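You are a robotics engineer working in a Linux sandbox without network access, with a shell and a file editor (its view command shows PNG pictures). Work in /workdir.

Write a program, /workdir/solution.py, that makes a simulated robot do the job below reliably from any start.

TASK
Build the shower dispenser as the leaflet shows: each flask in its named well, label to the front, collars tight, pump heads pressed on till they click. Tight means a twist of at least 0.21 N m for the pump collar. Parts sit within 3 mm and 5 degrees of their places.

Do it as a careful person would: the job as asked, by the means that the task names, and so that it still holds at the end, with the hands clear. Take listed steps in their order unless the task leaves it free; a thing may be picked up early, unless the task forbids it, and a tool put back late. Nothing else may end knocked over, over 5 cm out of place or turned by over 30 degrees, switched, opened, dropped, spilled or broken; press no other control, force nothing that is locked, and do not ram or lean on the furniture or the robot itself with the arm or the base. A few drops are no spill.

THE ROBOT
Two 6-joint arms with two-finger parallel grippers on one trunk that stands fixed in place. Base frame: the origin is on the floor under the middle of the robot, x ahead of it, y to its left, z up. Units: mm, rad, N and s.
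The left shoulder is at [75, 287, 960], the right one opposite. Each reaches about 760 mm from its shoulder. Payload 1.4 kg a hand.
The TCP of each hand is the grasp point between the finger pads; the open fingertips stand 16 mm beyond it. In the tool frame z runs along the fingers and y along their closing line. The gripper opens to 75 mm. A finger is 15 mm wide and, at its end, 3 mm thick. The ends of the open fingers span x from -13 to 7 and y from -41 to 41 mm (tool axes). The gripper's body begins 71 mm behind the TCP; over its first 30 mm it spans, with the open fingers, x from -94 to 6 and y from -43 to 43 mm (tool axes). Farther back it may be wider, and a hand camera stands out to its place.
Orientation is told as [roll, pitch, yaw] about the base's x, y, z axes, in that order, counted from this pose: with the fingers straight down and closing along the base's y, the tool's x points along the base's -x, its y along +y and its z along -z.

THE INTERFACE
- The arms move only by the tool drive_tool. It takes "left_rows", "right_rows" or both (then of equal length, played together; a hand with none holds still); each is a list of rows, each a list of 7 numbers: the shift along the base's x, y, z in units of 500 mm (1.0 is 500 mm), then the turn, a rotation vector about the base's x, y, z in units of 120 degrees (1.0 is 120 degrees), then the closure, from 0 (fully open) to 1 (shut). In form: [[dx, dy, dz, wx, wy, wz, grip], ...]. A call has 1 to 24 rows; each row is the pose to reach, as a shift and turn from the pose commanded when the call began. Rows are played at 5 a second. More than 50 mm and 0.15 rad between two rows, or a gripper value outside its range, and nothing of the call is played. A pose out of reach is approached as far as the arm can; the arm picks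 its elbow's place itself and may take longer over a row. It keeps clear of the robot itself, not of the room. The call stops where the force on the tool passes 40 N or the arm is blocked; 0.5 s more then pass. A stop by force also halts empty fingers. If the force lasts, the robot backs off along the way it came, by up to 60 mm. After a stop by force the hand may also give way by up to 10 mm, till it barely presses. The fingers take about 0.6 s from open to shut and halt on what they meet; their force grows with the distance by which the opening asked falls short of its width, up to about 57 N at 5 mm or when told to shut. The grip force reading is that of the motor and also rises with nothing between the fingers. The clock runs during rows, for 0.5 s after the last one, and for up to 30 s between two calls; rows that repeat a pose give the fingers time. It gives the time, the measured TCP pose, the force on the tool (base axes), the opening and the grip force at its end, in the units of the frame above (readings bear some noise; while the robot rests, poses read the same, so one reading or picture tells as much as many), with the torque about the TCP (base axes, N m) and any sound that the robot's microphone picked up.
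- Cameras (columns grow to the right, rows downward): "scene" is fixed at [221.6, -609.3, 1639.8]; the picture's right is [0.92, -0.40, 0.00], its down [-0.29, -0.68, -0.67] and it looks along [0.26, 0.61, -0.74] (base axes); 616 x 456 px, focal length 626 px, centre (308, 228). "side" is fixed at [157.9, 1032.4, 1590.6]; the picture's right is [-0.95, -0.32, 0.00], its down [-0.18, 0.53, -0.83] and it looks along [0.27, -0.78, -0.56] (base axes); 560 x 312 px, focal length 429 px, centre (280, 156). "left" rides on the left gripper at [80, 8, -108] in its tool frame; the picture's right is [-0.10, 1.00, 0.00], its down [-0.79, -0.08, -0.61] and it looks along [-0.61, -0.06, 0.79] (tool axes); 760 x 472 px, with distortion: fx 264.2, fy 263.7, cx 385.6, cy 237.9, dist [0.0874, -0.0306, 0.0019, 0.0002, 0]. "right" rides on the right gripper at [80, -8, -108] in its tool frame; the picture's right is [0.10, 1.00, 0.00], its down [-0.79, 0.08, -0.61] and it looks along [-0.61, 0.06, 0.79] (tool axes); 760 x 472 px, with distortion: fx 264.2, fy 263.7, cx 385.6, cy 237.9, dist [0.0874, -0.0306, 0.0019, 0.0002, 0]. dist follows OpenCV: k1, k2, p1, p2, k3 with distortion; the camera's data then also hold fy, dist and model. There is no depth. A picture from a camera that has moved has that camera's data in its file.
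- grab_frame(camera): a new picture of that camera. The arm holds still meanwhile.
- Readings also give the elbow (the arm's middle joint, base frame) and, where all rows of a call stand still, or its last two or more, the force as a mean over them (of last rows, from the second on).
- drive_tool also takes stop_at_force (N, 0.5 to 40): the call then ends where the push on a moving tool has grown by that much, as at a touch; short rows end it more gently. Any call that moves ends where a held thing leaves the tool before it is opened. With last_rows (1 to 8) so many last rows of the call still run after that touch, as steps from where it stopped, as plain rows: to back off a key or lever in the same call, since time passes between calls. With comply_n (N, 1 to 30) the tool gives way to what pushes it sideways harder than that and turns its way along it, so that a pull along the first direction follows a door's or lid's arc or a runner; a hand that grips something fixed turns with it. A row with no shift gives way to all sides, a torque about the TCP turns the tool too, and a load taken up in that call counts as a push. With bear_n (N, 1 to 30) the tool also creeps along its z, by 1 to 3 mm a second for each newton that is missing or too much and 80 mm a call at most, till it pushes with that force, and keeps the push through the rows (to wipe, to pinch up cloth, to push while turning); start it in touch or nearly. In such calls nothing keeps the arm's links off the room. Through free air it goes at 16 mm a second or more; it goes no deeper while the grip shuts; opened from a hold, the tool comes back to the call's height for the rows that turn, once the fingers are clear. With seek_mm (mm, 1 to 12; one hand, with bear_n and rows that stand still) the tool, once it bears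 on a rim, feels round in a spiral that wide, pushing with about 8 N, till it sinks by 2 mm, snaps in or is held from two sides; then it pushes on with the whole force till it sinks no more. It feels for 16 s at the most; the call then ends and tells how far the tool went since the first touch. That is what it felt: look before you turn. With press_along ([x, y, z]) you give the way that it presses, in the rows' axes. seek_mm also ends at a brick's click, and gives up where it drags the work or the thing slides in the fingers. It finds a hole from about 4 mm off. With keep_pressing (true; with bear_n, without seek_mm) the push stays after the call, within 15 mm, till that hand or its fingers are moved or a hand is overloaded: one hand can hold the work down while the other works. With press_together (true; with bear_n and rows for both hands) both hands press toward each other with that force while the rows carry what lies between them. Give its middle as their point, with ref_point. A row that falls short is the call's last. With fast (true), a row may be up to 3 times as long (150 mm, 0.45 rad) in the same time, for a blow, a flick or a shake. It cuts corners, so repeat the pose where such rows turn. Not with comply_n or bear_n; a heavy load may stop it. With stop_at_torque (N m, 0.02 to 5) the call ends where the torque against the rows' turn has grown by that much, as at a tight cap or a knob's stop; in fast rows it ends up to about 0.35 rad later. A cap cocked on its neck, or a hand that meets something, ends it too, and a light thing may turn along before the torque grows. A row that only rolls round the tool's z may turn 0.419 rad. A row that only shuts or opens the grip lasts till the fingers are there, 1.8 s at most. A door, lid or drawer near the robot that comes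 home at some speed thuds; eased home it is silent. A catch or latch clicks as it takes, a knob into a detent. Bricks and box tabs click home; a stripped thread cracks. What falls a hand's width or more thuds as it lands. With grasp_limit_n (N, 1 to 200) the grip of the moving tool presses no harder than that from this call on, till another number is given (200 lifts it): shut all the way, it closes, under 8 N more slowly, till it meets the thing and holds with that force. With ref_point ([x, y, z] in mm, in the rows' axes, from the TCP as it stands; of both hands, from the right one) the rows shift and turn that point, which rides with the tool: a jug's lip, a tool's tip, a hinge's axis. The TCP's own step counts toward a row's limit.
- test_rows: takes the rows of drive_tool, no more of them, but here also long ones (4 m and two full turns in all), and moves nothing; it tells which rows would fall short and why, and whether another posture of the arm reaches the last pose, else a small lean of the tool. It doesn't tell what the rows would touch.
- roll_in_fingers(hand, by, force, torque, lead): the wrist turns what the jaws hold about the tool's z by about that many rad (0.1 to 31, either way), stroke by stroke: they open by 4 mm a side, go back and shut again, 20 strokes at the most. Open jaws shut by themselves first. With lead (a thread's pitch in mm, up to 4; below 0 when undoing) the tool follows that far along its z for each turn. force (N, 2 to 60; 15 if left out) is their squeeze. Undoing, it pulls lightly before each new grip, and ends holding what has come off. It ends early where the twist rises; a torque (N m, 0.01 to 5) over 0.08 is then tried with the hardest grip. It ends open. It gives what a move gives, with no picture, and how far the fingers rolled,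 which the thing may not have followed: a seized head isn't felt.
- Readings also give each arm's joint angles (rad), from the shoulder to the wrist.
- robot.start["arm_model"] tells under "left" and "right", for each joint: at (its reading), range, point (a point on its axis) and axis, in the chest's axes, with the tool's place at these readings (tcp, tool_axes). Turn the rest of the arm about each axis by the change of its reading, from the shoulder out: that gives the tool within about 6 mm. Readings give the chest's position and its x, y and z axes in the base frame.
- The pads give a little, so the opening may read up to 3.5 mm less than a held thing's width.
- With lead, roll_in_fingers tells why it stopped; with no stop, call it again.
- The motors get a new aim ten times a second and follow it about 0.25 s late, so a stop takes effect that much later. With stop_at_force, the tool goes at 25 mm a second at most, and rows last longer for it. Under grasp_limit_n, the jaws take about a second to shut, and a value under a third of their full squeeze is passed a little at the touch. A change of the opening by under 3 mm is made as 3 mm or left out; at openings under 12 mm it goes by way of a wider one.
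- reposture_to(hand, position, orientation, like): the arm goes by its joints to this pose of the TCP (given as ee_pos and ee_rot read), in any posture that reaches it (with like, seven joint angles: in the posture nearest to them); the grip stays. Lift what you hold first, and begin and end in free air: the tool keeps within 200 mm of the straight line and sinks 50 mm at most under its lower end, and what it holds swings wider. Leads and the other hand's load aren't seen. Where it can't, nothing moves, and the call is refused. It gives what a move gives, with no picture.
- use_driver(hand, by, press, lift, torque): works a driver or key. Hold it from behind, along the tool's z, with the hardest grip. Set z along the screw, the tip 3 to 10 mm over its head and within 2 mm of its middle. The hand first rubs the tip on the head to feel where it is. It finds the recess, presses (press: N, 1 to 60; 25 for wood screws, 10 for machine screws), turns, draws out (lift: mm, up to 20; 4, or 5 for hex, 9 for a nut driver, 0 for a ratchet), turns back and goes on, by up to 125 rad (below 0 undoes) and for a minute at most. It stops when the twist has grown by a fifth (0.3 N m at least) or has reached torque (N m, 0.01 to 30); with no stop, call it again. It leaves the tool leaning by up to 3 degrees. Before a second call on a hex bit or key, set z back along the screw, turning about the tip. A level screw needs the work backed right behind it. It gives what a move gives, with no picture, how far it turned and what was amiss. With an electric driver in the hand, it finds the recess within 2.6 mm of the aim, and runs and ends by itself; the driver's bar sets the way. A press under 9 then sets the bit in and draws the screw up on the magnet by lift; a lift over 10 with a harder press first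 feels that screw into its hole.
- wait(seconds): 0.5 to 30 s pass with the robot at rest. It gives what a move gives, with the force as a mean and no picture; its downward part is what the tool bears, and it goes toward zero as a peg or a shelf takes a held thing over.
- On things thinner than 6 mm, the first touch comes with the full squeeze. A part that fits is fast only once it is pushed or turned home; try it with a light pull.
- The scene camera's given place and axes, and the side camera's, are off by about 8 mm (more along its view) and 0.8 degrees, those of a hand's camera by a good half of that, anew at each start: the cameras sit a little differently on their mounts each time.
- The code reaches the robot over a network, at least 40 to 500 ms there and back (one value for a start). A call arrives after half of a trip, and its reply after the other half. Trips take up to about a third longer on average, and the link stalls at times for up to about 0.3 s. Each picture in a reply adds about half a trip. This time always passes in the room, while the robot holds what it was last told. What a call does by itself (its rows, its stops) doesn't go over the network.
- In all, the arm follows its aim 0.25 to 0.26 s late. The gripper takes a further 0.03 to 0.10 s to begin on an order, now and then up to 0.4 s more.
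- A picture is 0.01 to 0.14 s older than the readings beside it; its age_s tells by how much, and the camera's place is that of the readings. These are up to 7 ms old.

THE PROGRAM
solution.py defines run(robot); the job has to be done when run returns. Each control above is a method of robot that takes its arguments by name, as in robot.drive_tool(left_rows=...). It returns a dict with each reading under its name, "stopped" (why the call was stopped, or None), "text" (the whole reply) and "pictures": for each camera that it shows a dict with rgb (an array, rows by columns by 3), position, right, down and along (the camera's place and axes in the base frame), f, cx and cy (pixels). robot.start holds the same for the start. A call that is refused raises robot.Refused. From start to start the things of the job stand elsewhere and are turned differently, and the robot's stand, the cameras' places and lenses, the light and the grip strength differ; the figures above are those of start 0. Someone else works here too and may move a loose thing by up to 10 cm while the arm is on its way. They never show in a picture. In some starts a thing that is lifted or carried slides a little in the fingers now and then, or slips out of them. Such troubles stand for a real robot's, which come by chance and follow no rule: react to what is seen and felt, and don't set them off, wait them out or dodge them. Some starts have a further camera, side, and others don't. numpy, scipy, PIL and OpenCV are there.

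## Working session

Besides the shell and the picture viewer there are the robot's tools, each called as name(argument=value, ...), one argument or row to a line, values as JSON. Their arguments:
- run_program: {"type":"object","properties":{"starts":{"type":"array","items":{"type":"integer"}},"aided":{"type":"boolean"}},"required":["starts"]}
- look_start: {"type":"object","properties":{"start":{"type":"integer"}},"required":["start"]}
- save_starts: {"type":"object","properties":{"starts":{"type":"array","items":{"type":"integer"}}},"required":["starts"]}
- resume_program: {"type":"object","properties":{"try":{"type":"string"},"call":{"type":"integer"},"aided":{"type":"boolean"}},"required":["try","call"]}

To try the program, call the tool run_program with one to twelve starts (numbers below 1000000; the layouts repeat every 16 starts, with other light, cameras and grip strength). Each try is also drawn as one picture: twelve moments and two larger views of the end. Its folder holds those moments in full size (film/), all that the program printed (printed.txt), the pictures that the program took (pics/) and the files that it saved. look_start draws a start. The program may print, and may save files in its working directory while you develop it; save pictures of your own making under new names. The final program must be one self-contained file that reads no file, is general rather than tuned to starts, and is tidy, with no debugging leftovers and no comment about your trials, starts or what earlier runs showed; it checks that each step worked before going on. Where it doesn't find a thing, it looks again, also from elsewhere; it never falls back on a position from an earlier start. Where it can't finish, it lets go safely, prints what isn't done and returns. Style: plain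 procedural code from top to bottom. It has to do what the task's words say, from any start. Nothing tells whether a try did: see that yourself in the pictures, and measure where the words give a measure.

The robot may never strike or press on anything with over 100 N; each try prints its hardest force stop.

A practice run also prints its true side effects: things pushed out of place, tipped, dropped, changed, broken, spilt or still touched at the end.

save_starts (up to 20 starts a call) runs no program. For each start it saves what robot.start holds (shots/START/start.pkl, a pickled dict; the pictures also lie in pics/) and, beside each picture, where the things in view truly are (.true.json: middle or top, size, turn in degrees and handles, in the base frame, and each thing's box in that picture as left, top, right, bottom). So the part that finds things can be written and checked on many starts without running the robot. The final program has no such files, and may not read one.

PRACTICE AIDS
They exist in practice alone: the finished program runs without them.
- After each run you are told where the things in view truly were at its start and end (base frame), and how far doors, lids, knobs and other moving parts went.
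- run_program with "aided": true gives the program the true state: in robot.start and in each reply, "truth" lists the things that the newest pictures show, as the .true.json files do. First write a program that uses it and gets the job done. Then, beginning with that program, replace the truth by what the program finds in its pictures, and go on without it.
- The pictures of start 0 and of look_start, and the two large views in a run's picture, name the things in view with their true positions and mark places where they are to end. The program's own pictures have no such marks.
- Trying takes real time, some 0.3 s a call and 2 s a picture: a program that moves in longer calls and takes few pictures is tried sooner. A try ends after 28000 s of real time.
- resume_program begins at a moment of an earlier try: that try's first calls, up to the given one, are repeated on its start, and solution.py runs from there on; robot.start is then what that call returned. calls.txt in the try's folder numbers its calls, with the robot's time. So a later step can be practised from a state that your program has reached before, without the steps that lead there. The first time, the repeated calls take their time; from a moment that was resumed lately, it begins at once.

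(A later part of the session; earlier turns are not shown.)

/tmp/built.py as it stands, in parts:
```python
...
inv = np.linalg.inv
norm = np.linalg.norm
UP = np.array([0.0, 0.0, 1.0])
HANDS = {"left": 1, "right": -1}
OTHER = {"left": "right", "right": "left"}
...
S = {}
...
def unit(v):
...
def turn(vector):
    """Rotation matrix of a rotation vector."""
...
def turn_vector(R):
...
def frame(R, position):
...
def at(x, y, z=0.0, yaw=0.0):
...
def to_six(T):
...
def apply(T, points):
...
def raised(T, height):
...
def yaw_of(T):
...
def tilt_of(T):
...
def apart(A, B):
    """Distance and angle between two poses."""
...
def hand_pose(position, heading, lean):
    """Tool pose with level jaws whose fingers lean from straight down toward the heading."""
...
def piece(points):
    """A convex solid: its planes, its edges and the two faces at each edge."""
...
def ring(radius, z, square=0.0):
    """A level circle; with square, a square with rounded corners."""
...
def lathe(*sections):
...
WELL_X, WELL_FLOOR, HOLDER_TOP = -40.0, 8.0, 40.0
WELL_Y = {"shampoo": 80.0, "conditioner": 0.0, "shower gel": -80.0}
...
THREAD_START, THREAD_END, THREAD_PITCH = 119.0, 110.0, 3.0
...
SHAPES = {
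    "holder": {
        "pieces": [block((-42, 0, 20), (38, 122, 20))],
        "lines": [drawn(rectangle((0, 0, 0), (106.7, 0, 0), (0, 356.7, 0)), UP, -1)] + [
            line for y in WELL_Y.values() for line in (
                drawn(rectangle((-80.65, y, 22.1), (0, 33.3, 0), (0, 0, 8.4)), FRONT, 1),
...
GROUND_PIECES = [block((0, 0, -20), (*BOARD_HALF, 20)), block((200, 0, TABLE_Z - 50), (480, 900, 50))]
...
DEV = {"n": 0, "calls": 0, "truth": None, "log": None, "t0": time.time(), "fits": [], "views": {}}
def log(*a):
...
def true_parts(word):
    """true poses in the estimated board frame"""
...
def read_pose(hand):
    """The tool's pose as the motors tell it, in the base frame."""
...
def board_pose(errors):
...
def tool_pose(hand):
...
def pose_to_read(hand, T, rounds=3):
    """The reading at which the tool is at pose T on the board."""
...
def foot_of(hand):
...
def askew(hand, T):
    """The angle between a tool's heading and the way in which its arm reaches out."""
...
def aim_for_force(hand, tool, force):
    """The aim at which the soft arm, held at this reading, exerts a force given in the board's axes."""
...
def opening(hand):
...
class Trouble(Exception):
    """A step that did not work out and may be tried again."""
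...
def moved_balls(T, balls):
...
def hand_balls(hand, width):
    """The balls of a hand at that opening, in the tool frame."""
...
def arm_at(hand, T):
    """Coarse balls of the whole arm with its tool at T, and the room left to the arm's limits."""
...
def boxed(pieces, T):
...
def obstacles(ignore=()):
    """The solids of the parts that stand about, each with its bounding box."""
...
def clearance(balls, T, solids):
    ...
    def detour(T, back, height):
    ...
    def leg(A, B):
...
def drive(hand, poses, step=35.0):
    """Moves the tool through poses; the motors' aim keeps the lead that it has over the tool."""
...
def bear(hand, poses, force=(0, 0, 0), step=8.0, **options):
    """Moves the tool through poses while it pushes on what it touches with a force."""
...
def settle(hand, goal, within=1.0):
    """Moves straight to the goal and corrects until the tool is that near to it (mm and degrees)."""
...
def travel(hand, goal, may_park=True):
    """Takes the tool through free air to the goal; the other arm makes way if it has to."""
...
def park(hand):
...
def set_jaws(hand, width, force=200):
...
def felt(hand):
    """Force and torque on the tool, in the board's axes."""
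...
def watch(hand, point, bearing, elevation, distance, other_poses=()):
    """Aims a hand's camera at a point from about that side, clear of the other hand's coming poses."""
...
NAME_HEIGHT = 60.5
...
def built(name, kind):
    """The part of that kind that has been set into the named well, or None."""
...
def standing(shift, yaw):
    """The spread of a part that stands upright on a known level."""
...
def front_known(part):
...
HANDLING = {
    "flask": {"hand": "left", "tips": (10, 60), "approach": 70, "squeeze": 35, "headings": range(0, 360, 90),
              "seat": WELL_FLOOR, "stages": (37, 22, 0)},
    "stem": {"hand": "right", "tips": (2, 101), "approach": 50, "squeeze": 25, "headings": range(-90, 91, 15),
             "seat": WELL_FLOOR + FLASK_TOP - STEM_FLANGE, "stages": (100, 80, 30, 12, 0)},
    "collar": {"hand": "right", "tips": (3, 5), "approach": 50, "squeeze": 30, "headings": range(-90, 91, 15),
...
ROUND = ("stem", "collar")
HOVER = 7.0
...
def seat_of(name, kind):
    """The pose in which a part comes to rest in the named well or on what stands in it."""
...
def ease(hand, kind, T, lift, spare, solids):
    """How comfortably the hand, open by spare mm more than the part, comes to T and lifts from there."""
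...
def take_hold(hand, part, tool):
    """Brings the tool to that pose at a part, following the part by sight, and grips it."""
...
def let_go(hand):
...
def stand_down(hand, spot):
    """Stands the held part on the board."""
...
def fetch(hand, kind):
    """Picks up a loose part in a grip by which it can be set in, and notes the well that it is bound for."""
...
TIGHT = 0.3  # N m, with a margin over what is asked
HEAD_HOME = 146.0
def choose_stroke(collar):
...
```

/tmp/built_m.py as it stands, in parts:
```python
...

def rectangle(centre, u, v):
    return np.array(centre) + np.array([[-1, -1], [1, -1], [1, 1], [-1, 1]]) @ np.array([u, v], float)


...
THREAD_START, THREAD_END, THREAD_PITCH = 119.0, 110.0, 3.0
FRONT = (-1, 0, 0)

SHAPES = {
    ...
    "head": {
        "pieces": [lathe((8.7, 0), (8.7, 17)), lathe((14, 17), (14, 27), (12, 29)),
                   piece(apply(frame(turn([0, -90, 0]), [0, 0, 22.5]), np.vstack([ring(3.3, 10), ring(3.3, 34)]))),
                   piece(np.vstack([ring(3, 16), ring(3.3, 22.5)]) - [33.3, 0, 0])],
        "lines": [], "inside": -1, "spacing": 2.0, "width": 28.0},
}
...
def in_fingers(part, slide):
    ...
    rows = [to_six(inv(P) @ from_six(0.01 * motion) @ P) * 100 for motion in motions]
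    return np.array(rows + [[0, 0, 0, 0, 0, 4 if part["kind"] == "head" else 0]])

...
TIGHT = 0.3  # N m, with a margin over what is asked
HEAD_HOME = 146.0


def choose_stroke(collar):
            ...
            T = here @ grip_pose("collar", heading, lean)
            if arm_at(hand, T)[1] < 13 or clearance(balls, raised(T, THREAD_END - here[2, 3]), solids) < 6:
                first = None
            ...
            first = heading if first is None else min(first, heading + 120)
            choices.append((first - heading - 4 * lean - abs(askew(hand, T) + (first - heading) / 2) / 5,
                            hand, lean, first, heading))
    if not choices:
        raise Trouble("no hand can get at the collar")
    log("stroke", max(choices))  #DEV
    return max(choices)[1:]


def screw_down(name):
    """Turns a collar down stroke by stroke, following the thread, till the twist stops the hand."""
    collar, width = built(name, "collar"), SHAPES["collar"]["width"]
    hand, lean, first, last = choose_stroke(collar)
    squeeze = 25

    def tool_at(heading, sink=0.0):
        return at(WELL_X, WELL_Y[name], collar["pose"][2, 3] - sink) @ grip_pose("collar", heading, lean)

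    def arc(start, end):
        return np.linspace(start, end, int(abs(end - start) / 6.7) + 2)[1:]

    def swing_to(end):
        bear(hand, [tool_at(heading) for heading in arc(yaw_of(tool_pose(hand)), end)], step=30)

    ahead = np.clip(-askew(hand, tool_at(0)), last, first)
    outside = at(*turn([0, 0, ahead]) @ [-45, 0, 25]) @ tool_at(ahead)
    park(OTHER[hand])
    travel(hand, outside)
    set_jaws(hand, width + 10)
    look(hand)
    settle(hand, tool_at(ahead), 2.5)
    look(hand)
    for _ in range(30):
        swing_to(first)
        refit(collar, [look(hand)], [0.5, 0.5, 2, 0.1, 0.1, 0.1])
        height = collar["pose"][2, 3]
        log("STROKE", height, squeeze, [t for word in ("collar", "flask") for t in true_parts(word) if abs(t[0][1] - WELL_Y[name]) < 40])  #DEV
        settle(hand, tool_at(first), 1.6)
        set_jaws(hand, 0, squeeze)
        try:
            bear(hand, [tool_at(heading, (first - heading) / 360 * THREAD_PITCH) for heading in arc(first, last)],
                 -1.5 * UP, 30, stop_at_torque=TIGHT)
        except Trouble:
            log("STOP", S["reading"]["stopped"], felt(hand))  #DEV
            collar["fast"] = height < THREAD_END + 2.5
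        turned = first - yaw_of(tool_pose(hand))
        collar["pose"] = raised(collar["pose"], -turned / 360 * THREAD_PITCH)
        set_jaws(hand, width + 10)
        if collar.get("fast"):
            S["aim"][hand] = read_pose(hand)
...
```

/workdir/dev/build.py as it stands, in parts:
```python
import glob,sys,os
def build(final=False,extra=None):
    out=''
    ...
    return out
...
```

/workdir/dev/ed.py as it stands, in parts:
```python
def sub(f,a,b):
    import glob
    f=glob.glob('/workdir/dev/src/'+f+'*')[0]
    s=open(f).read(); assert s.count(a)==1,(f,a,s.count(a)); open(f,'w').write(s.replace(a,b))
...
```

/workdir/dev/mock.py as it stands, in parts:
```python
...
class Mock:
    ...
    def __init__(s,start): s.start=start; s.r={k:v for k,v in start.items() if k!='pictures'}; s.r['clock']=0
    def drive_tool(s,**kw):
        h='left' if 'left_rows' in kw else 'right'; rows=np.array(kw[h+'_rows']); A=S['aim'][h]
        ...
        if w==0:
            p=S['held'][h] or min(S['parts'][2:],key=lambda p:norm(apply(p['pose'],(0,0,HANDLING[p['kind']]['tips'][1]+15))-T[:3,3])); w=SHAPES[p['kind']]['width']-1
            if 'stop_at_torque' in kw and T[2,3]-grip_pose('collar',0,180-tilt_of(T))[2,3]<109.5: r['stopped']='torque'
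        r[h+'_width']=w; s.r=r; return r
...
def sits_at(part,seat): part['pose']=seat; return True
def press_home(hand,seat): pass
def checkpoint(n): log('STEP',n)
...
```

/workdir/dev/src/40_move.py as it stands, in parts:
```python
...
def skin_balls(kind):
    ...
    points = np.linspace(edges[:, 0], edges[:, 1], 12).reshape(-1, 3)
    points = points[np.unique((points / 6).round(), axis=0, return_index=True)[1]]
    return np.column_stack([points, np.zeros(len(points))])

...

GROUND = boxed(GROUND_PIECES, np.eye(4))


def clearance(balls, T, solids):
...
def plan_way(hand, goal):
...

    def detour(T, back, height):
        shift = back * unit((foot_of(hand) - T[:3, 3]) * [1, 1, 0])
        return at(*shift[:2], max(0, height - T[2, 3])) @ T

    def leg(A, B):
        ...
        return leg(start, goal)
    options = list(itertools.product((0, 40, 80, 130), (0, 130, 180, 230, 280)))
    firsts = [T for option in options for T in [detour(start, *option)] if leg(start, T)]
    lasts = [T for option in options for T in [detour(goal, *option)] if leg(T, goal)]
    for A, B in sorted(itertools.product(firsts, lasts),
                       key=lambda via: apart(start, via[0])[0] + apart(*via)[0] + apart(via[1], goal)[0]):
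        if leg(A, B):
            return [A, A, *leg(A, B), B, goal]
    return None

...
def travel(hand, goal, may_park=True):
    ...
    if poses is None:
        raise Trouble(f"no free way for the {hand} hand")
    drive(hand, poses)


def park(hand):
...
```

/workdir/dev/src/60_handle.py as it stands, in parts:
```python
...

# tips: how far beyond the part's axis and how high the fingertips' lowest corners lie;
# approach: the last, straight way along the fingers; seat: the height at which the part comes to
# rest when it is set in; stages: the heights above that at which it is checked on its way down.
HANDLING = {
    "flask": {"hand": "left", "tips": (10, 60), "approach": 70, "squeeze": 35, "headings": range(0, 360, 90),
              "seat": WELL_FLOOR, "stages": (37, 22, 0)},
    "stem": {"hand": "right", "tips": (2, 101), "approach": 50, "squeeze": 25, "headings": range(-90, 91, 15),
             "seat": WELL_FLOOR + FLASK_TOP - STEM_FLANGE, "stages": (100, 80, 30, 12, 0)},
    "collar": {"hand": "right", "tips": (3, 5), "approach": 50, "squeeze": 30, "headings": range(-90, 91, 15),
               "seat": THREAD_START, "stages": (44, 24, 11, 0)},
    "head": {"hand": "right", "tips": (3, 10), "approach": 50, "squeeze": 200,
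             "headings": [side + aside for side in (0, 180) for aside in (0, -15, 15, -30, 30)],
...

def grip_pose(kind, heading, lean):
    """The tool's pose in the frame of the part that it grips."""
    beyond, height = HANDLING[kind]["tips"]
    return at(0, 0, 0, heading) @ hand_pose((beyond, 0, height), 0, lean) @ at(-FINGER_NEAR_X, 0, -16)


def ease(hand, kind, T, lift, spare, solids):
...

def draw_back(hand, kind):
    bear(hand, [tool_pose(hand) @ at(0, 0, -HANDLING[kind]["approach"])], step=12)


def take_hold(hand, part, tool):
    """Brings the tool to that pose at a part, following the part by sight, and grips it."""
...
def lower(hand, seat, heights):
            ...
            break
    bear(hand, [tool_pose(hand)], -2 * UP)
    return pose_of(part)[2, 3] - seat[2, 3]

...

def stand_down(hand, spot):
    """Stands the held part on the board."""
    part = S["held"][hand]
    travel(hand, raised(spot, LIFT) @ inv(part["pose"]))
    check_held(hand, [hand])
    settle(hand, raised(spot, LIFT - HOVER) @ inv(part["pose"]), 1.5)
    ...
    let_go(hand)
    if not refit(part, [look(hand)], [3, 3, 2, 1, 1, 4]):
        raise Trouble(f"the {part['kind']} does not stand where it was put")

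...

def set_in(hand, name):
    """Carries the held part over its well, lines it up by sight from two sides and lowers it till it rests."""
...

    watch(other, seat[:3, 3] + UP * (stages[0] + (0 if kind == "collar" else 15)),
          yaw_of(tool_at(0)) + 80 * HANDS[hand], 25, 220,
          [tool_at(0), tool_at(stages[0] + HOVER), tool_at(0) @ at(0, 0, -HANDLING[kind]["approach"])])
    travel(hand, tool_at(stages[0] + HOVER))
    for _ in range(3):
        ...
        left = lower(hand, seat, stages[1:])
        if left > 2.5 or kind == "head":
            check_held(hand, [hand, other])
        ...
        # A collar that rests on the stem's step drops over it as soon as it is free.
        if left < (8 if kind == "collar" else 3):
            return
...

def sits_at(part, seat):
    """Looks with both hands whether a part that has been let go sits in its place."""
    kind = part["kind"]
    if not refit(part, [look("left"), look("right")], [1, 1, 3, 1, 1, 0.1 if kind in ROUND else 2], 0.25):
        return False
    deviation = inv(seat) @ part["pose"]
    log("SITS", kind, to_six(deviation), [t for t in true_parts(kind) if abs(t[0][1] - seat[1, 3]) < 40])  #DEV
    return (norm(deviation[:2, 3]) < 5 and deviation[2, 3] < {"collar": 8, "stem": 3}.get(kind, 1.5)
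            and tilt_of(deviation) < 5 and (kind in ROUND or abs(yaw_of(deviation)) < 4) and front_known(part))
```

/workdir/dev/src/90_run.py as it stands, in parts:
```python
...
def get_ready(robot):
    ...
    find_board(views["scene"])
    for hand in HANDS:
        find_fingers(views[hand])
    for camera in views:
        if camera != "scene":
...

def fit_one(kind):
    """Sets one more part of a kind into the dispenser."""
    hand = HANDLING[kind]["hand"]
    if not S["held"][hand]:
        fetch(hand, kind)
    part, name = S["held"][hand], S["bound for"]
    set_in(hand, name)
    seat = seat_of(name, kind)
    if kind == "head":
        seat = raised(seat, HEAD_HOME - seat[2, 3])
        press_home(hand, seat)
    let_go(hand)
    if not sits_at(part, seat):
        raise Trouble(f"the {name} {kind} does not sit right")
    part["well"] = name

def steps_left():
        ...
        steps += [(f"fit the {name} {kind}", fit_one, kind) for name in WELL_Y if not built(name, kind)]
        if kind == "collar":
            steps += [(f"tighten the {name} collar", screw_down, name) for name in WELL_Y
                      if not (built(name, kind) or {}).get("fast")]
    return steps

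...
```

```bash
cd /workdir/dev; rm -rf src_old2; cp -r src src_old2; cat > /tmp/e.py <<'EOF'
import sys; sys.path.insert(0,'/workdir/dev')
from ed import *
# head shape
sub('10','''def rectangle(''','''def tube(a, b, radius):
    """A rod between two points (x, z) of the plane y = 0."""
    way = np.subtract(b, a)
    T = frame(turn([0, np.degrees(np.arctan2(*way)), 0]), [a[0], 0, a[1]])
    return piece(apply(T, np.vstack([ring(radius, -0.6), ring(radius, norm(way) + 0.6)])))


def rectangle(''')
sub('10','''        "pieces": [lathe((8.7, 0), (8.7, 17)), lathe((14, 17), (14, 27), (12, 29)),
                   piece(apply(frame(turn([0, -90, 0]), [0, 0, 22.5]), np.vstack([ring(3.3, 10), ring(3.3, 34)]))),
                   piece(np.vstack([ring(3, 16), ring(3.3, 22.5)]) - [33.3, 0, 0])],
        "lines": [], "inside": -1, "spacing": 2.0, "width": 28.0},''',
'''        "pieces": [lathe((8.8, 0), (8.8, 17)), lathe((13.7, 17), (13.7, 27.25), (12, 29))]
        + [tube(a, b, 3.2) for a, b in zip(SPOUT, SPOUT[1:])],
        "lines": [], "inside": -1, "spacing": 2.0, "width": 28.0},''')
sub('10','''FRONT = (-1, 0, 0)
''','''SPOUT = [(-10, 22.5), (-28.5, 22.5), (-33, 21), (-34.25, 17)]
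FRONT = (-1, 0, 0)
''')
# has_room: inner points
sub('40','''    points = points[np.unique((points / 6).round(), axis=0, return_index=True)[1]]
''','''    points = np.vstack([points[np.unique((points / 6).round(), axis=0, return_index=True)[1]],
                        [one["points"].mean(0) for one in SHAPES[kind]["pieces"]]])
''')
sub('40','''    options = list(itertools.product((0, 40, 80, 130), (0, 130, 180, 230, 280)))
    firsts = [T for option in options for T in [detour(start, *option)] if leg(start, T)]
    lasts = [T for option in options for T in [detour(goal, *option)] if leg(T, goal)]
    for A, B in sorted(itertools.product(firsts, lasts),
                       key=lambda via: apart(start, via[0])[0] + apart(*via)[0] + apart(via[1], goal)[0]):
        if leg(A, B):
            return [A, A, *leg(A, B), B, goal]
    return None''','''    firsts, lasts = [], []
    for back in (0, 30, 70, 130):
        known = len(firsts), len(lasts)
        firsts += [T for T in detours(start, back) if leg(start, T)]
        lasts += [T for T in detours(goal, back) if leg(T, goal)]
        vias = [(A, B) for i, A in enumerate(firsts) for j, B in enumerate(lasts) if i >= known[0] or j >= known[1]]
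        for A, B in sorted(vias, key=lambda via: apart(start, via[0])[0] + apart(*via)[0] + apart(via[1], goal)[0]):
            if leg(A, B):
                return [A, A, *leg(A, B), B, goal]
    return None''')
sub('40','''    def detour(T, back, height):
        shift = back * unit((foot_of(hand) - T[:3, 3]) * [1, 1, 0])
        return at(*shift[:2], max(0, height - T[2, 3])) @ T
''','''    def detours(T, back):
        shift = back * unit((foot_of(hand) - T[:3, 3]) * [1, 1, 0])
        return [at(*shift[:2], height - T[2, 3]) @ T for height in (T[2, 3], *WAY_HEIGHTS) if height >= T[2, 3]]
''')
sub('40','''GROUND = boxed(GROUND_PIECES, np.eye(4))
''','''GROUND = boxed(GROUND_PIECES, np.eye(4))
WAY_HEIGHTS = (100, 130, 160, 185, 205, 230, 280)
''')
redef('40','command','''
def has_lost(hand):
    part = S["held"][hand]
    return bool(part) and S["closure"][hand] == 1 and opening(hand) < 3


def command(hand, aims, **options):
    """Sends the motors through aims in the base frame."""
    for first in range(0, len(aims), 24):
        start, batch = S["aim"][hand], aims[first:first + 24]
        rows = [np.r_[(aim[:3, 3] - start[:3, 3]) / 500, turn_vector(aim[:3, :3] @ start[:3, :3].T) / 120,
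                      S["closure"][hand]].tolist() for aim in batch]
        S["reading"] = S["robot"].drive_tool(**{hand + "_rows": rows}, **options)
        S["aim"][hand] = batch[-1]
        S["heard"] += S["reading"]["text"]
        if S["reading"]["stopped"] or "out of reach" in S["reading"]["text"]:
            S["aim"][hand] = read_pose(hand)
            raise Trouble(f"the {hand} hand stopped short ({S['reading']['stopped'] or 'out of reach'})")
        if any(has_lost(side) for side in HANDS):
            raise Trouble("a part slipped out of the fingers")


def hang_free(hand):
    """In free air the tool rests at the motors' aim, whatever a stop has done to that aim."""
    if apart(S["aim"][hand], read_pose(hand))[0] > 5:
        S["aim"][hand] = read_pose(hand)
''')
sub('40','''        raise Trouble(f"no free way for the {hand} hand")
    drive(hand, poses)
''','''        raise Trouble(f"no free way for the {hand} hand")
    drive(hand, poses)
    hang_free(hand)
''')
# grips
sub('60','''# tips: how far beyond the part's axis and how high the fingertips' lowest corners lie;
''','''# pads: the height at which the pads grip the part's axis, and how far beyond the TCP that lies;
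''')
sub('60','"tips": (10, 60)','"pads": (78, -2)')
sub('60','"tips": (2, 101)','"pads": (111.5, 9)')
sub('60','"tips": (3, 5)','"pads": (14.5, 8)')
sub('60','"tips": (3, 10)','"pads": (22, 5)')
sub('60','"stages": (44, 24, 11, 0)','"stages": (44, 22, 6)')
redef('60','grip_pose','''
def grip_pose(kind, heading, lean):
    """The tool's pose in the frame of the part that it grips."""
    height, beyond = HANDLING[kind]["pads"]
    return hand_pose((0, 0, height), heading, lean) @ at(0, 0, -beyond)
''')
redef('60','draw_back','''
def draw_back(hand, kind):
    hang_free(hand)
    bear(hand, [tool_pose(hand) @ at(0, 0, -HANDLING[kind]["approach"])], step=12)
''')
sub('60','''    bear(hand, [tool_pose(hand)], -2 * UP)
    return''','''    if heights[-1] <= 0:
        bear(hand, [tool_pose(hand)], -2 * UP)
    return''')
sub('60','''    if not refit(part, [look(hand)], [3, 3, 2, 1, 1, 4]):
''','''    part["pose"] = at(*part["pose"][:2, 3], spot[2, 3], yaw_of(part["pose"]))
    if not refit(part, [look(hand)], standing(3, 4)):
''')
sub('60','''        if left > 2.5 or kind == "head":''','''        if left > stages[-1] + 2.5 or kind == "head":''')
sub('60','''        if left < (8 if kind == "collar" else 3):''','''        if left < (12 if kind == "collar" else 3):''')
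sub('50','4 if part["kind"] == "head" else 0','1.5 if part["kind"] == "head" else 0')
redef('60','sits_at','''
def sits_at(part, seat):
    """Looks with both hands whether a part that has been let go sits in its place."""
    kind = part["kind"]
    part["pose"] = raised(seat, min(part["pose"][2, 3] - seat[2, 3], 2))
    if not refit(part, [look("left"), look("right")], [1, 1, 4, 1, 1, 0.1 if kind in ROUND else 2], 0.25):
        return False
    deviation = inv(seat) @ part["pose"]
    log("SITS", kind, to_six(deviation), [t for t in true_parts(kind) if abs(t[0][1] - seat[1, 3]) < 40])  #DEV
    return (norm(deviation[:2, 3]) < 5 and deviation[2, 3] < (12 if kind == "collar" else 3.5)
            and tilt_of(deviation) < 5 and (kind != "flask" or abs(yaw_of(deviation)) < 5 and front_known(part)))
''')
redef('70','screw_down','''
def screw_down(name):
    """Turns a collar down stroke by stroke, following the thread, till it withstands a firm twist."""
    collar, width = built(name, "collar"), SHAPES["collar"]["width"]
    hand, lean, first, last = choose_stroke(collar)

    def tool_at(heading, sink=0.0):
        return at(WELL_X, WELL_Y[name], collar["pose"][2, 3] - sink) @ grip_pose("collar", heading, lean)

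    def arc(start, end):
        return np.linspace(start, end, int(abs(end - start) / 6.7) + 2)[1:]

    def swing_to(end):
        bear(hand, [tool_at(heading) for heading in arc(yaw_of(tool_pose(hand)), end)], step=30)

    def withstands():
        start = yaw_of(tool_pose(hand))
        for heading in np.arange(start - 5, max(start - 26, last - 6), -5):
            bear(hand, [tool_at(heading)] * 3)
            log("TWIST", felt(hand))  #DEV
            if felt(hand)[5] > TIGHT:
                bear(hand, [tool_pose(hand)])
                return True
        return False

    ahead = np.clip(-askew(hand, tool_at(0)), last, first)
    outside = at(*turn([0, 0, ahead]) @ [-45, 0, 25]) @ tool_at(ahead)
    park(OTHER[hand])
    travel(hand, outside)
    set_jaws(hand, width + 10)
    look(hand)
    settle(hand, tool_at(ahead), 2.5)
    look(hand)
    for _ in range(18):
        swing_to(first)
        collar["pose"] = at(WELL_X, WELL_Y[name], collar["pose"][2, 3])
        refit(collar, [look(hand)], [0.5, 0.5, 2, 0.1, 0.1, 0.1])
        log("STROKE", collar["pose"][2, 3], [t for word in ("collar", "flask") for t in true_parts(word) if abs(t[0][1] - WELL_Y[name]) < 40])  #DEV
        settle(hand, tool_at(first), 2)
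        set_jaws(hand, 0, 32)
        try:
            bear(hand, [tool_at(heading, (first - heading) / 360 * THREAD_PITCH) for heading in arc(first, last)],
                 -1.5 * UP, 30, stop_at_torque=TIGHT)
        except Trouble:
            if "torque" in (S["reading"]["stopped"] or "") and collar["pose"][2, 3] < THREAD_END + 4.5:
                collar["fast"] = withstands()
        collar["pose"] = raised(collar["pose"], (yaw_of(tool_pose(hand)) - first) / 360 * THREAD_PITCH)
        set_jaws(hand, width + 10)
        hang_free(hand)
        if collar.get("fast"):
            break
    swing_to(ahead)
    bear(hand, [outside], step=12)
    if not collar.get("fast"):
        raise Trouble(f"the {name} collar does not get tight")
''')
redef('70','press_home','''
def press_down(hand, goal):
    """Presses the gripped head straight down, harder and harder. Tells whether it clicked."""
    extra, S["heard"] = np.zeros(3), ""
    here = pose_to_read(hand, goal)
    for force in (8, 14, 18, 21, 24, 27, 30, 33):
        if "snap" in S["heard"] or apart(aim_for_force(hand, here, extra - force * UP), here)[0] > MOST_LEAD:
            break
        bear(hand, [goal] * 4, extra - force * UP)
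        log("PRESS", force, extra, [t for t in true_parts("head") if abs(t[0][1] - goal[1, 3]) < 40])  #DEV
        extra += np.clip(0.6 * (felt(hand)[:3] - force * UP), -3, 3)
    bear(hand, [goal], -2 * UP, 12)
    return "snap" in S["heard"]


def press_home(name):
    """Presses on a head that has not clicked yet, with the hand that can press the hardest there."""
    head = built(name, "head")
    solids, choices = obstacles([head]), []
    for hand, heading, lean in itertools.product(HANDS, range(-45, 46, 15), range(15, 61, 5)):
        T = head["pose"] @ grip_pose("head", heading, lean)
        if ease(hand, "head", T, 10, 18, solids) > 0:
            here = pose_to_read(hand, T)
            choices.append((apart(aim_for_force(hand, here, -20 * UP), here)[0], hand, heading, lean))
    if not choices:
        raise Trouble(f"no hand can get at the {name} head")
    _, hand, heading, lean = min(choices)
    seat = seat_of(name, "head")
    home = raised(seat, HEAD_HOME - seat[2, 3]) @ grip_pose("head", heading, lean)
    stand_by(hand, "head", seat, home)
    take_hold(hand, head, head["pose"] @ grip_pose("head", heading, lean))
    clicked = press_down(hand, home)
    set_jaws(hand, SHAPES["head"]["width"] + 12)
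    draw_back(hand, "head")
    head["fast"] = sits_at(head, seat) and (clicked or head["pose"][2, 3] < HEAD_HOME + 1.2)
    if not head["fast"]:
        raise Trouble(f"the {name} head does not click home")
''')
sub('70','''HEAD_HOME = 146.0
''','''HEAD_HOME = 146.0
MOST_LEAD = 105.0  # the motors take an aim farther from the tool for a blocked arm
''')
sub('60','''def set_in(hand, name):''','''def stand_by(hand, kind, seat, tool):
    """Has the other hand watch a seat from the side, clear of the tool that is to work there."""
    height = HANDLING[kind]["stages"][0]
    watch(OTHER[hand], seat[:3, 3] + UP * (height + (0 if kind == "collar" else 15)), yaw_of(tool) + 80 * HANDS[hand],
          25, 220, [tool, raised(tool, height + HOVER), tool @ at(0, 0, -HANDLING[kind]["approach"])])


def set_in(hand, name):''')
sub('60','''    watch(other, seat[:3, 3] + UP * (stages[0] + (0 if kind == "collar" else 15)),
          yaw_of(tool_at(0)) + 80 * HANDS[hand], 25, 220,
          [tool_at(0), tool_at(stages[0] + HOVER), tool_at(0) @ at(0, 0, -HANDLING[kind]["approach"])])
''','''    stand_by(hand, kind, seat, tool_at(0))
''')
sub('60','''                stand_down(hand, spot)
                return True''','''                stand_down(hand, spot)
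                if not front_known(part):
                    watch(hand, apply(spot, (0, 0, NAME_HEIGHT)), yaw_of(spot), 30, 200)
                    refit(part, [look(hand)], standing(1.5, 2))
                return True''')
redef('90','fit_one','''
def fit_one(kind):
    """Sets one more part of a kind into the dispenser."""
    hand = HANDLING[kind]["hand"]
    if not S["held"][hand]:
        fetch(hand, kind)
    part, name = S["held"][hand], S["bound for"]
    set_in(hand, name)
    seat = seat_of(name, kind)
    clicked = kind == "head" and press_down(hand, raised(seat, HEAD_HOME - seat[2, 3]) @ inv(part["pose"]))
    let_go(hand)
    if not sits_at(part, seat):
        raise Trouble(f"the {name} {kind} does not sit right")
    part.update(well=name, fast=clicked)
''')
sub('90','''        if kind == "collar":
            steps += [(f"tighten the {name} collar", screw_down, name) for name in WELL_Y
                      if not (built(name, kind) or {}).get("fast")]
''','''        unfixed = [name for name in WELL_Y if not (built(name, kind) or {}).get("fast")]
        if kind == "collar":
            steps += [(f"tighten the {name} collar", screw_down, name) for name in unfixed]
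        if kind == "head":
            steps += [(f"press the {name} head home", press_home, name) for name in unfixed]
''')
sub('90','''    for hand in HANDS:
        part = S["held"][hand]
        if part and opening(hand) < 3:''','''    S["reading"] = S["robot"].wait(seconds=1)
    for hand in HANDS:
        part = S["held"][hand]
        if has_lost(hand):
            log("LOST", part["kind"], true_parts(part["kind"]))  #DEV''')
EOF
python /tmp/e.py; sed -i "s/HANDLING\[p\['kind'\]\]\['tips'\]\[1\]+15/HANDLING[p['kind']]['pads'][0]/; s/^def press_home(hand,seat): pass/def press_down(hand,goal): return S['random'].random()<.7\ndef felt(hand): return np.array([0,0,0,0,0,.4])/" mock.py; sed -i "s/^    def drive_tool(s/    def wait(s,**kw): return s.r\n    def drive_tool(s/" mock.py; (python mock.py 0 1 2 3 4 5 6 7 & python mock.py 8 9 10 11 12 13 14 15; wait)
```

```text
0 ok 14 calls 401 pics 109 sim 742 cpu 10 turns 0 troubles 1
8 ok 14 calls 321 pics 88 sim 657 cpu 11 turns 0 troubles 0
1 ok 14 calls 421 pics 114 sim 755 cpu 10 turns 0 troubles 1
9 ok 14 calls 340 pics 93 sim 686 cpu 10 turns 1 troubles 0
2 ok 14 calls 357 pics 98 sim 691 cpu 10 turns 0 troubles 1
10 ok 14 calls 326 pics 89 sim 662 cpu 10 turns 0 troubles 0
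3 ok 14 calls 316 pics 87 sim 659 cpu 10 turns 0 troubles 0
11 ok 14 calls 402 pics 109 sim 740 cpu 10 turns 0 troubles 1
12 ok 14 calls 329 pics 90 sim 662 cpu 10 turns 0 troubles 0
4 ok 14 calls 396 pics 108 sim 752 cpu 11 turns 1 troubles 1
13 ok 14 calls 360 pics 98 sim 708 cpu 11 turns 1 troubles 0
5 ok 14 calls 417 pics 113 sim 756 cpu 10 turns 0 troubles 1
14 ok 14 calls 367 pics 100 sim 721 cpu 10 turns 1 troubles 0
6 ok 14 calls 378 pics 103 sim 705 cpu 10 turns 0 troubles 1
15 ok 14 calls 320 pics 88 sim 659 cpu 9 turns 0 troubles 0
7 ok 14 calls 384 pics 105 sim 732 cpu 12 turns 1 troubles 1
```

```bash
cd /workdir/dev; grep -h TROUBLE /tmp/mock{0,1,2,4,5,6,7,11}.txt; grep -E "stroke|STROKE|TWIST|TROUBLE" /tmp/mock0.txt | ./lg | head -40 | tr '\n' ' '
```

```text
[298|8s] TROUBLE the shower gel collar does not get tight
[306|18s] TROUBLE the shower gel collar does not get tight
[297|28s] TROUBLE the shower gel collar does not get tight
[302|48s] TROUBLE the shower gel collar does not get tight
[310|60s] TROUBLE the shower gel collar does not get tight
[219|68s] TROUBLE the shampoo collar does not get tight
[219|79s] TROUBLE the shampoo collar does not get tight
[297|39s] TROUBLE the shower gel collar does not get tight
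[141] stroke ((59.77253723093287),'left',15,40,-80) [146] STROKE 119 [150] STROKE 118 [154] STROKE 117 [158] STROKE 116 [162] STROKE 115 [166] STROKE 114 [170] STROKE 113 [174] STROKE 112 [177] TWIST [0 0 0 0 0 0.4] [181] stroke ((34.97241643303094),'left',20,30,-85) [185] STROKE 119 [189] STROKE 118.04 [193] STROKE 117.08 [197] STROKE 116.13 [201] STROKE 115.17 [205] STROKE 114.21 [209] STROKE 113.25 [213] STROKE 112.29 [216] TWIST [0 0 0 0 0 0.4] [220] stroke ((-55.04768552680487),'right',20,45,20) [225] STROKE 119 [229] STROKE 118.79 [233] STROKE 118.58 [237] STROKE 118.38 [241] STROKE 118.17 [245] STROKE 117.96 [249] STROKE 117.75 [253] STROKE 117.54 [257] STROKE 117.33 [261] STROKE 117.13 [265] STROKE 116.92 [269] STROKE 116.71 [273] STROKE 116.5 [277] STROKE 116.29 [281] STROKE 116.08 [285] STROKE 115.88 [289] STROKE 115.67 [293] STROKE 115.46 [298] TROUBLE the shower gel collar does not get tight 
```

```bash
cd /workdir/dev; cat > /tmp/e.py <<'EOF'
import sys; sys.path.insert(0,'/workdir/dev')
from ed import *
sub('70','''            choices.append((first - heading - 4 * lean - abs(askew(hand, T) + (first - heading) / 2) / 5,
                            hand, lean, first, heading))
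''','''            if first - heading >= 40:
                cost = 1080 / (first - heading) + lean / 2.5 + abs(askew(hand, T) + (first - heading) / 2) / 50
                choices.append((cost, hand, lean, first, heading))
''')
sub('70','''    log("stroke", max(choices))  #DEV
    return max(choices)[1:]''','''    log("stroke", min(choices))  #DEV
    return min(choices)[1:]''')
sub('70','for _ in range(18):','for _ in range(1800 // (first - last)):')
EOF
python /tmp/e.py;  (python mock.py 0 1 2 3 4 5 6 7 16 17 18 19 & python mock.py 8 9 10 11 12 13 14 15 20 21 22 23; wait); grep -h "stroke" /tmp/mock{0,1,2,3,4,5,6,7,8,9,10,11,12,13,14,15}.txt | ./lg | sed -E 's/.*\),//' | tr '\n' ' '; python build.py
```

```text
0 ok 14 calls 361 pics 98 sim 693 cpu 10 turns 0 troubles 0
8 ok 14 calls 321 pics 88 sim 657 cpu 11 turns 0 troubles 0
1 ok 14 calls 328 pics 90 sim 642 cpu 9 turns 0 troubles 0
9 ok 14 calls 340 pics 93 sim 686 cpu 10 turns 1 troubles 0
2 ok 14 calls 352 pics 96 sim 682 cpu 10 turns 0 troubles 0
10 ok 14 calls 326 pics 89 sim 662 cpu 10 turns 0 troubles 0
3 ok 14 calls 316 pics 87 sim 659 cpu 11 turns 0 troubles 0
11 ok 14 calls 320 pics 88 sim 634 cpu 10 turns 0 troubles 0
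4 ok 14 calls 347 pics 95 sim 686 cpu 11 turns 1 troubles 0
12 ok 14 calls 329 pics 90 sim 662 cpu 10 turns 0 troubles 0
5 ok 14 calls 332 pics 91 sim 649 cpu 10 turns 0 troubles 0
13 ok 14 calls 360 pics 98 sim 708 cpu 11 turns 1 troubles 0
6 ok 14 calls 373 pics 101 sim 698 cpu 10 turns 0 troubles 0
14 ok 14 calls 367 pics 100 sim 721 cpu 11 turns 1 troubles 0
7 ok 14 calls 379 pics 103 sim 724 cpu 11 turns 1 troubles 0
15 ok 14 calls 320 pics 88 sim 659 cpu 9 turns 0 troubles 0
16 ok 14 calls 365 pics 99 sim 702 cpu 9 turns 0 troubles 0
20 ok 14 calls 347 pics 95 sim 692 cpu 10 turns 1 troubles 0
17 ok 14 calls 343 pics 94 sim 674 cpu 9 turns 1 troubles 0
21 ok 14 calls 338 pics 93 sim 662 cpu 9 turns 1 troubles 0
18 ok 14 calls 348 pics 95 sim 676 cpu 9 turns 0 troubles 0
22 ok 14 calls 396 pics 107 sim 743 cpu 10 turns 1 troubles 0
19 ok 14 calls 316 pics 87 sim 659 cpu 9 turns 0 troubles 0
23 ok 14 calls 375 pics 102 sim 719 cpu 10 turns 1 troubles 0
'left',15,40,-80) 'left',20,30,-85) 'right',25,25,-15) 'left',15,45,-75) 'left',20,25,-70) 'left',60,25,-25) 'left',15,50,-70) 'left',15,40,-80) 'left',20,-5,-50) 'left',15,40,-80) 'left',15,30,-90) 'left',20,10,-85) 'left',15,40,-80) 'left',15,30,-85) 'right',60,25,-25) 'left',15,50,-70) 'left',20,25,-65) 'left',60,25,-25) 'left',25,15,-25) 'right',20,70,-10) 'right',15,85,-35) 'left',20,-5,-50) 'right',20,80,-10) 'right',15,85,-35) 'left',15,35,-85) 'left',20,10,-80) 'right',15,80,-25) 'left',15,35,-85) 'left',20,5,-65) 'right',20,85,-30) 'left',15,40,-80) 'left',20,30,-90) 'right',20,65,-5) 'left',15,50,-70) 'left',20,40,-80) 'left',60,25,-25) 'left',15,35,-85) 'left',20,30,-90) 'right',20,60,-5) 'left',20,40,-80) 'right',20,65,15) 'right',15,95,-25) 'left',15,35,-65) 'left',20,5,-50) 'right',20,90,-15) 'left',15,40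,-80) 'left',15,30,-90) 'left',20,5,-80) 
```

```bash
cd /workdir/dev; cat > t18.py <<'EOF'
from mock import *
DEV['log']=open('/dev/null','w')
for s,name in ((0,'shower gel'),(1,'shower gel'),(6,'shampoo')):
    setup(s); S['parts']=S['parts'][:2]
    for n,y in WELL_Y.items():
        for k in ('flask','stem','collar'): S['parts'].append({'kind':k,'pose':at(WELL_X,y,HANDLING[k]['seat']),'well':n})
    collar=built(name,'collar'); solids=obstacles([collar]); here=collar['pose']; print(s,name,apply(board_pose(S['errors']),here[:3,3]))
    for hand in HANDS:
        balls=hand_balls(hand,43)
        for lean in range(15,61,5):
            row=''
            for h in range(130,-131,-10):
                T=here@grip_pose('collar',h,lean); r=arm_at(hand,T)[1]; c=clearance(balls,raised(T,-9),solids)
                row+='.' if r<13 else ('#' if c>=6 else str(int(max(c,0))))
            print(hand[0],lean,row)
EOF
python t18.py
```

```text
0 shower gel [511. -16. 871.]
l 15 ...........................
l 20 ...........................
l 25 ..............##5555.......
l 30 ............###555555#.....
l 35 ...........5###55555500....
l 40 ...........5###55555500....
l 45 ...........5###55555500....
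l 50 ..........55###555555001...
l 55 ..........55###555333001...
l 60 ..........5#####55000000...
r 15 ...........................
r 20 .........###...............
r 25 .....##5555####............
r 30 ....##555555###5...........
r 35 ....##555555###55..........
r 40 ...###555555###55..........
r 45 ...###555555###55..........
r 50 ...###555555###55..........
r 55 ...###555555###555.........
r 60 ...####5555#####55.........
1 shower gel [520.23 -10.56 871.  ]
l 15 ...........................
l 20 ...........................
l 25 ...............#55.........
l 30 ............###555555......
l 35 ...........5###5555550.....
l 40 ...........5###55555500....
l 45 ..........55###55555500....
l 50 ..........55###55555500....
l 55 ..........55###55533300....
l 60 ..........5#####55000000...
r 15 ...........................
r 20 ...........................
r 25 ......#5555###.............
r 30 .....#555555###............
r 35 ....##555555###5...........
r 40 ....##555555###5...........
r 45 ...###555555###55..........
r 50 ...###555555###55..........
r 55 ...###555555###55..........
r 60 ...####5555#####5..........
6 shampoo [523.24  28.98 871.  ]
l 15 ...........................
l 20 ...........................
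l 25 ............####5555#......
l 30 ...........5###555555#.....
l 35 ..........55###555555##....
l 40 ..........55###555555##....
l 45 .........555###555555##....
l 50 .........555###555555##....
l 55 .........555###555555##....
l 60 .........55#####5555####...
r 15 ...........................
r 20 ...........................
r 25 ...........................
r 30 .......55555#..............
r 35 .....0555555##.............
r 40 ....00555555###............
r 45 ....00555555###5...........
r 50 ...000555555###5...........
r 55 ...000333555###5...........
r 60 ...00000055#####...........
```

```bash
cd /workdir/dev; cat >> t18.py <<'EOF'
T=raised(here@grip_pose('collar',-40,35),-9); B=moved_balls(T,hand_balls('left',43))
for planes,lo,hi in solids:
    d=(B[:,:3]@planes[:,:3].T+planes[:,3]).max(1)-B[:,3]
    if d.min()<9: print(lo,hi,d.min(),B[d.argmin()],hand_balls('left',43)[d.argmin()])
EOF
python t18.py | tail -4
```

```text
r 55 ...000333555###5...........
r 60 ...00000055#####...........
[-64.47  55.53   8.  ] [-15.53 104.47 109.5 ] 5.509652298089705 [-54.95  64.48 113.7    0.  ] [  7.4 -21.5  16.    0. ]
[-52.54  67.46 108.  ] [-27.46  92.54 126.  ] 8.88652773428877 [-27.31  97.42 113.7    0.  ] [ 7.4 21.5 16.   0. ]
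```

```bash
cd /workdir/dev; python - <<'EOF'
from ed import *
sub('70','solids) < 6:','solids) < 4.5:')
EOF
(python mock.py 0 1 2 3 4 5 6 7 & python mock.py 8 9 10 11 12 13 14 15; wait) | cut -d' ' -f1,2,5,13,15 | tr '\n' ';'; grep -h "stroke" /tmp/mock{0,1,2,3,4,5,6,7,8,9,10,11,12,13,14,15}.txt | ./lg | sed -E 's/.*\),//' | tr '\n' ' '; python build.py
```

```text
0 ok 313 0 0;8 ok 309 0 0;1 ok 309 0 0;9 ok 324 1 0;2 ok 308 0 0;10 ok 310 0 0;3 ok 308 0 0;11 ok 305 0 0;4 ok 327 1 0;12 ok 309 0 0;5 ok 309 0 0;13 ok 324 1 0;6 ok 309 0 0;14 ok 335 1 0;7 ok 323 1 0;15 ok 308 0 0;'left',15,40,-80) 'left',20,30,-85) 'right',25,80,-15) 'left',15,45,-75) 'left',25,35,-85) 'right',30,85,-15) 'left',15,50,-70) 'left',15,40,-80) 'left',25,20,-80) 'left',15,40,-80) 'left',15,30,-90) 'left',25,25,-95) 'left',15,40,-80) 'left',15,30,-85) 'right',30,85,-20) 'left',15,50,-70) 'left',25,40,-80) 'right',30,90,-15) 'left',30,25,-80) 'right',25,90,-25) 'right',15,85,-35) 'left',25,25,-75) 'right',25,95,-25) 'right',15,85,-35) 'left',15,35,-85) 'left',25,25,-95) 'right',15,80,-25) 'left',15,35,-85) 'left',25,25,-85) 'right',20,85,-30) 'left',15,40,-80) 'left',20,30,-90) 'right',25,85,-25) 'left',15,50,-70) 'left',20,40,-80) 'right',30,95,-15) 'left',15,35,-85) 'left',20,30,-90) 'right',25,80,-25) 'left',20,40,-80) 'right',25,90,-10) 'right',15,95,-25) 'left',15,35,-65) 'left',25,30,-75) 'right',20,90,-15) 'left',15,40,-80) 'left',15,30,-90) 'left',25,20,-95) 
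```

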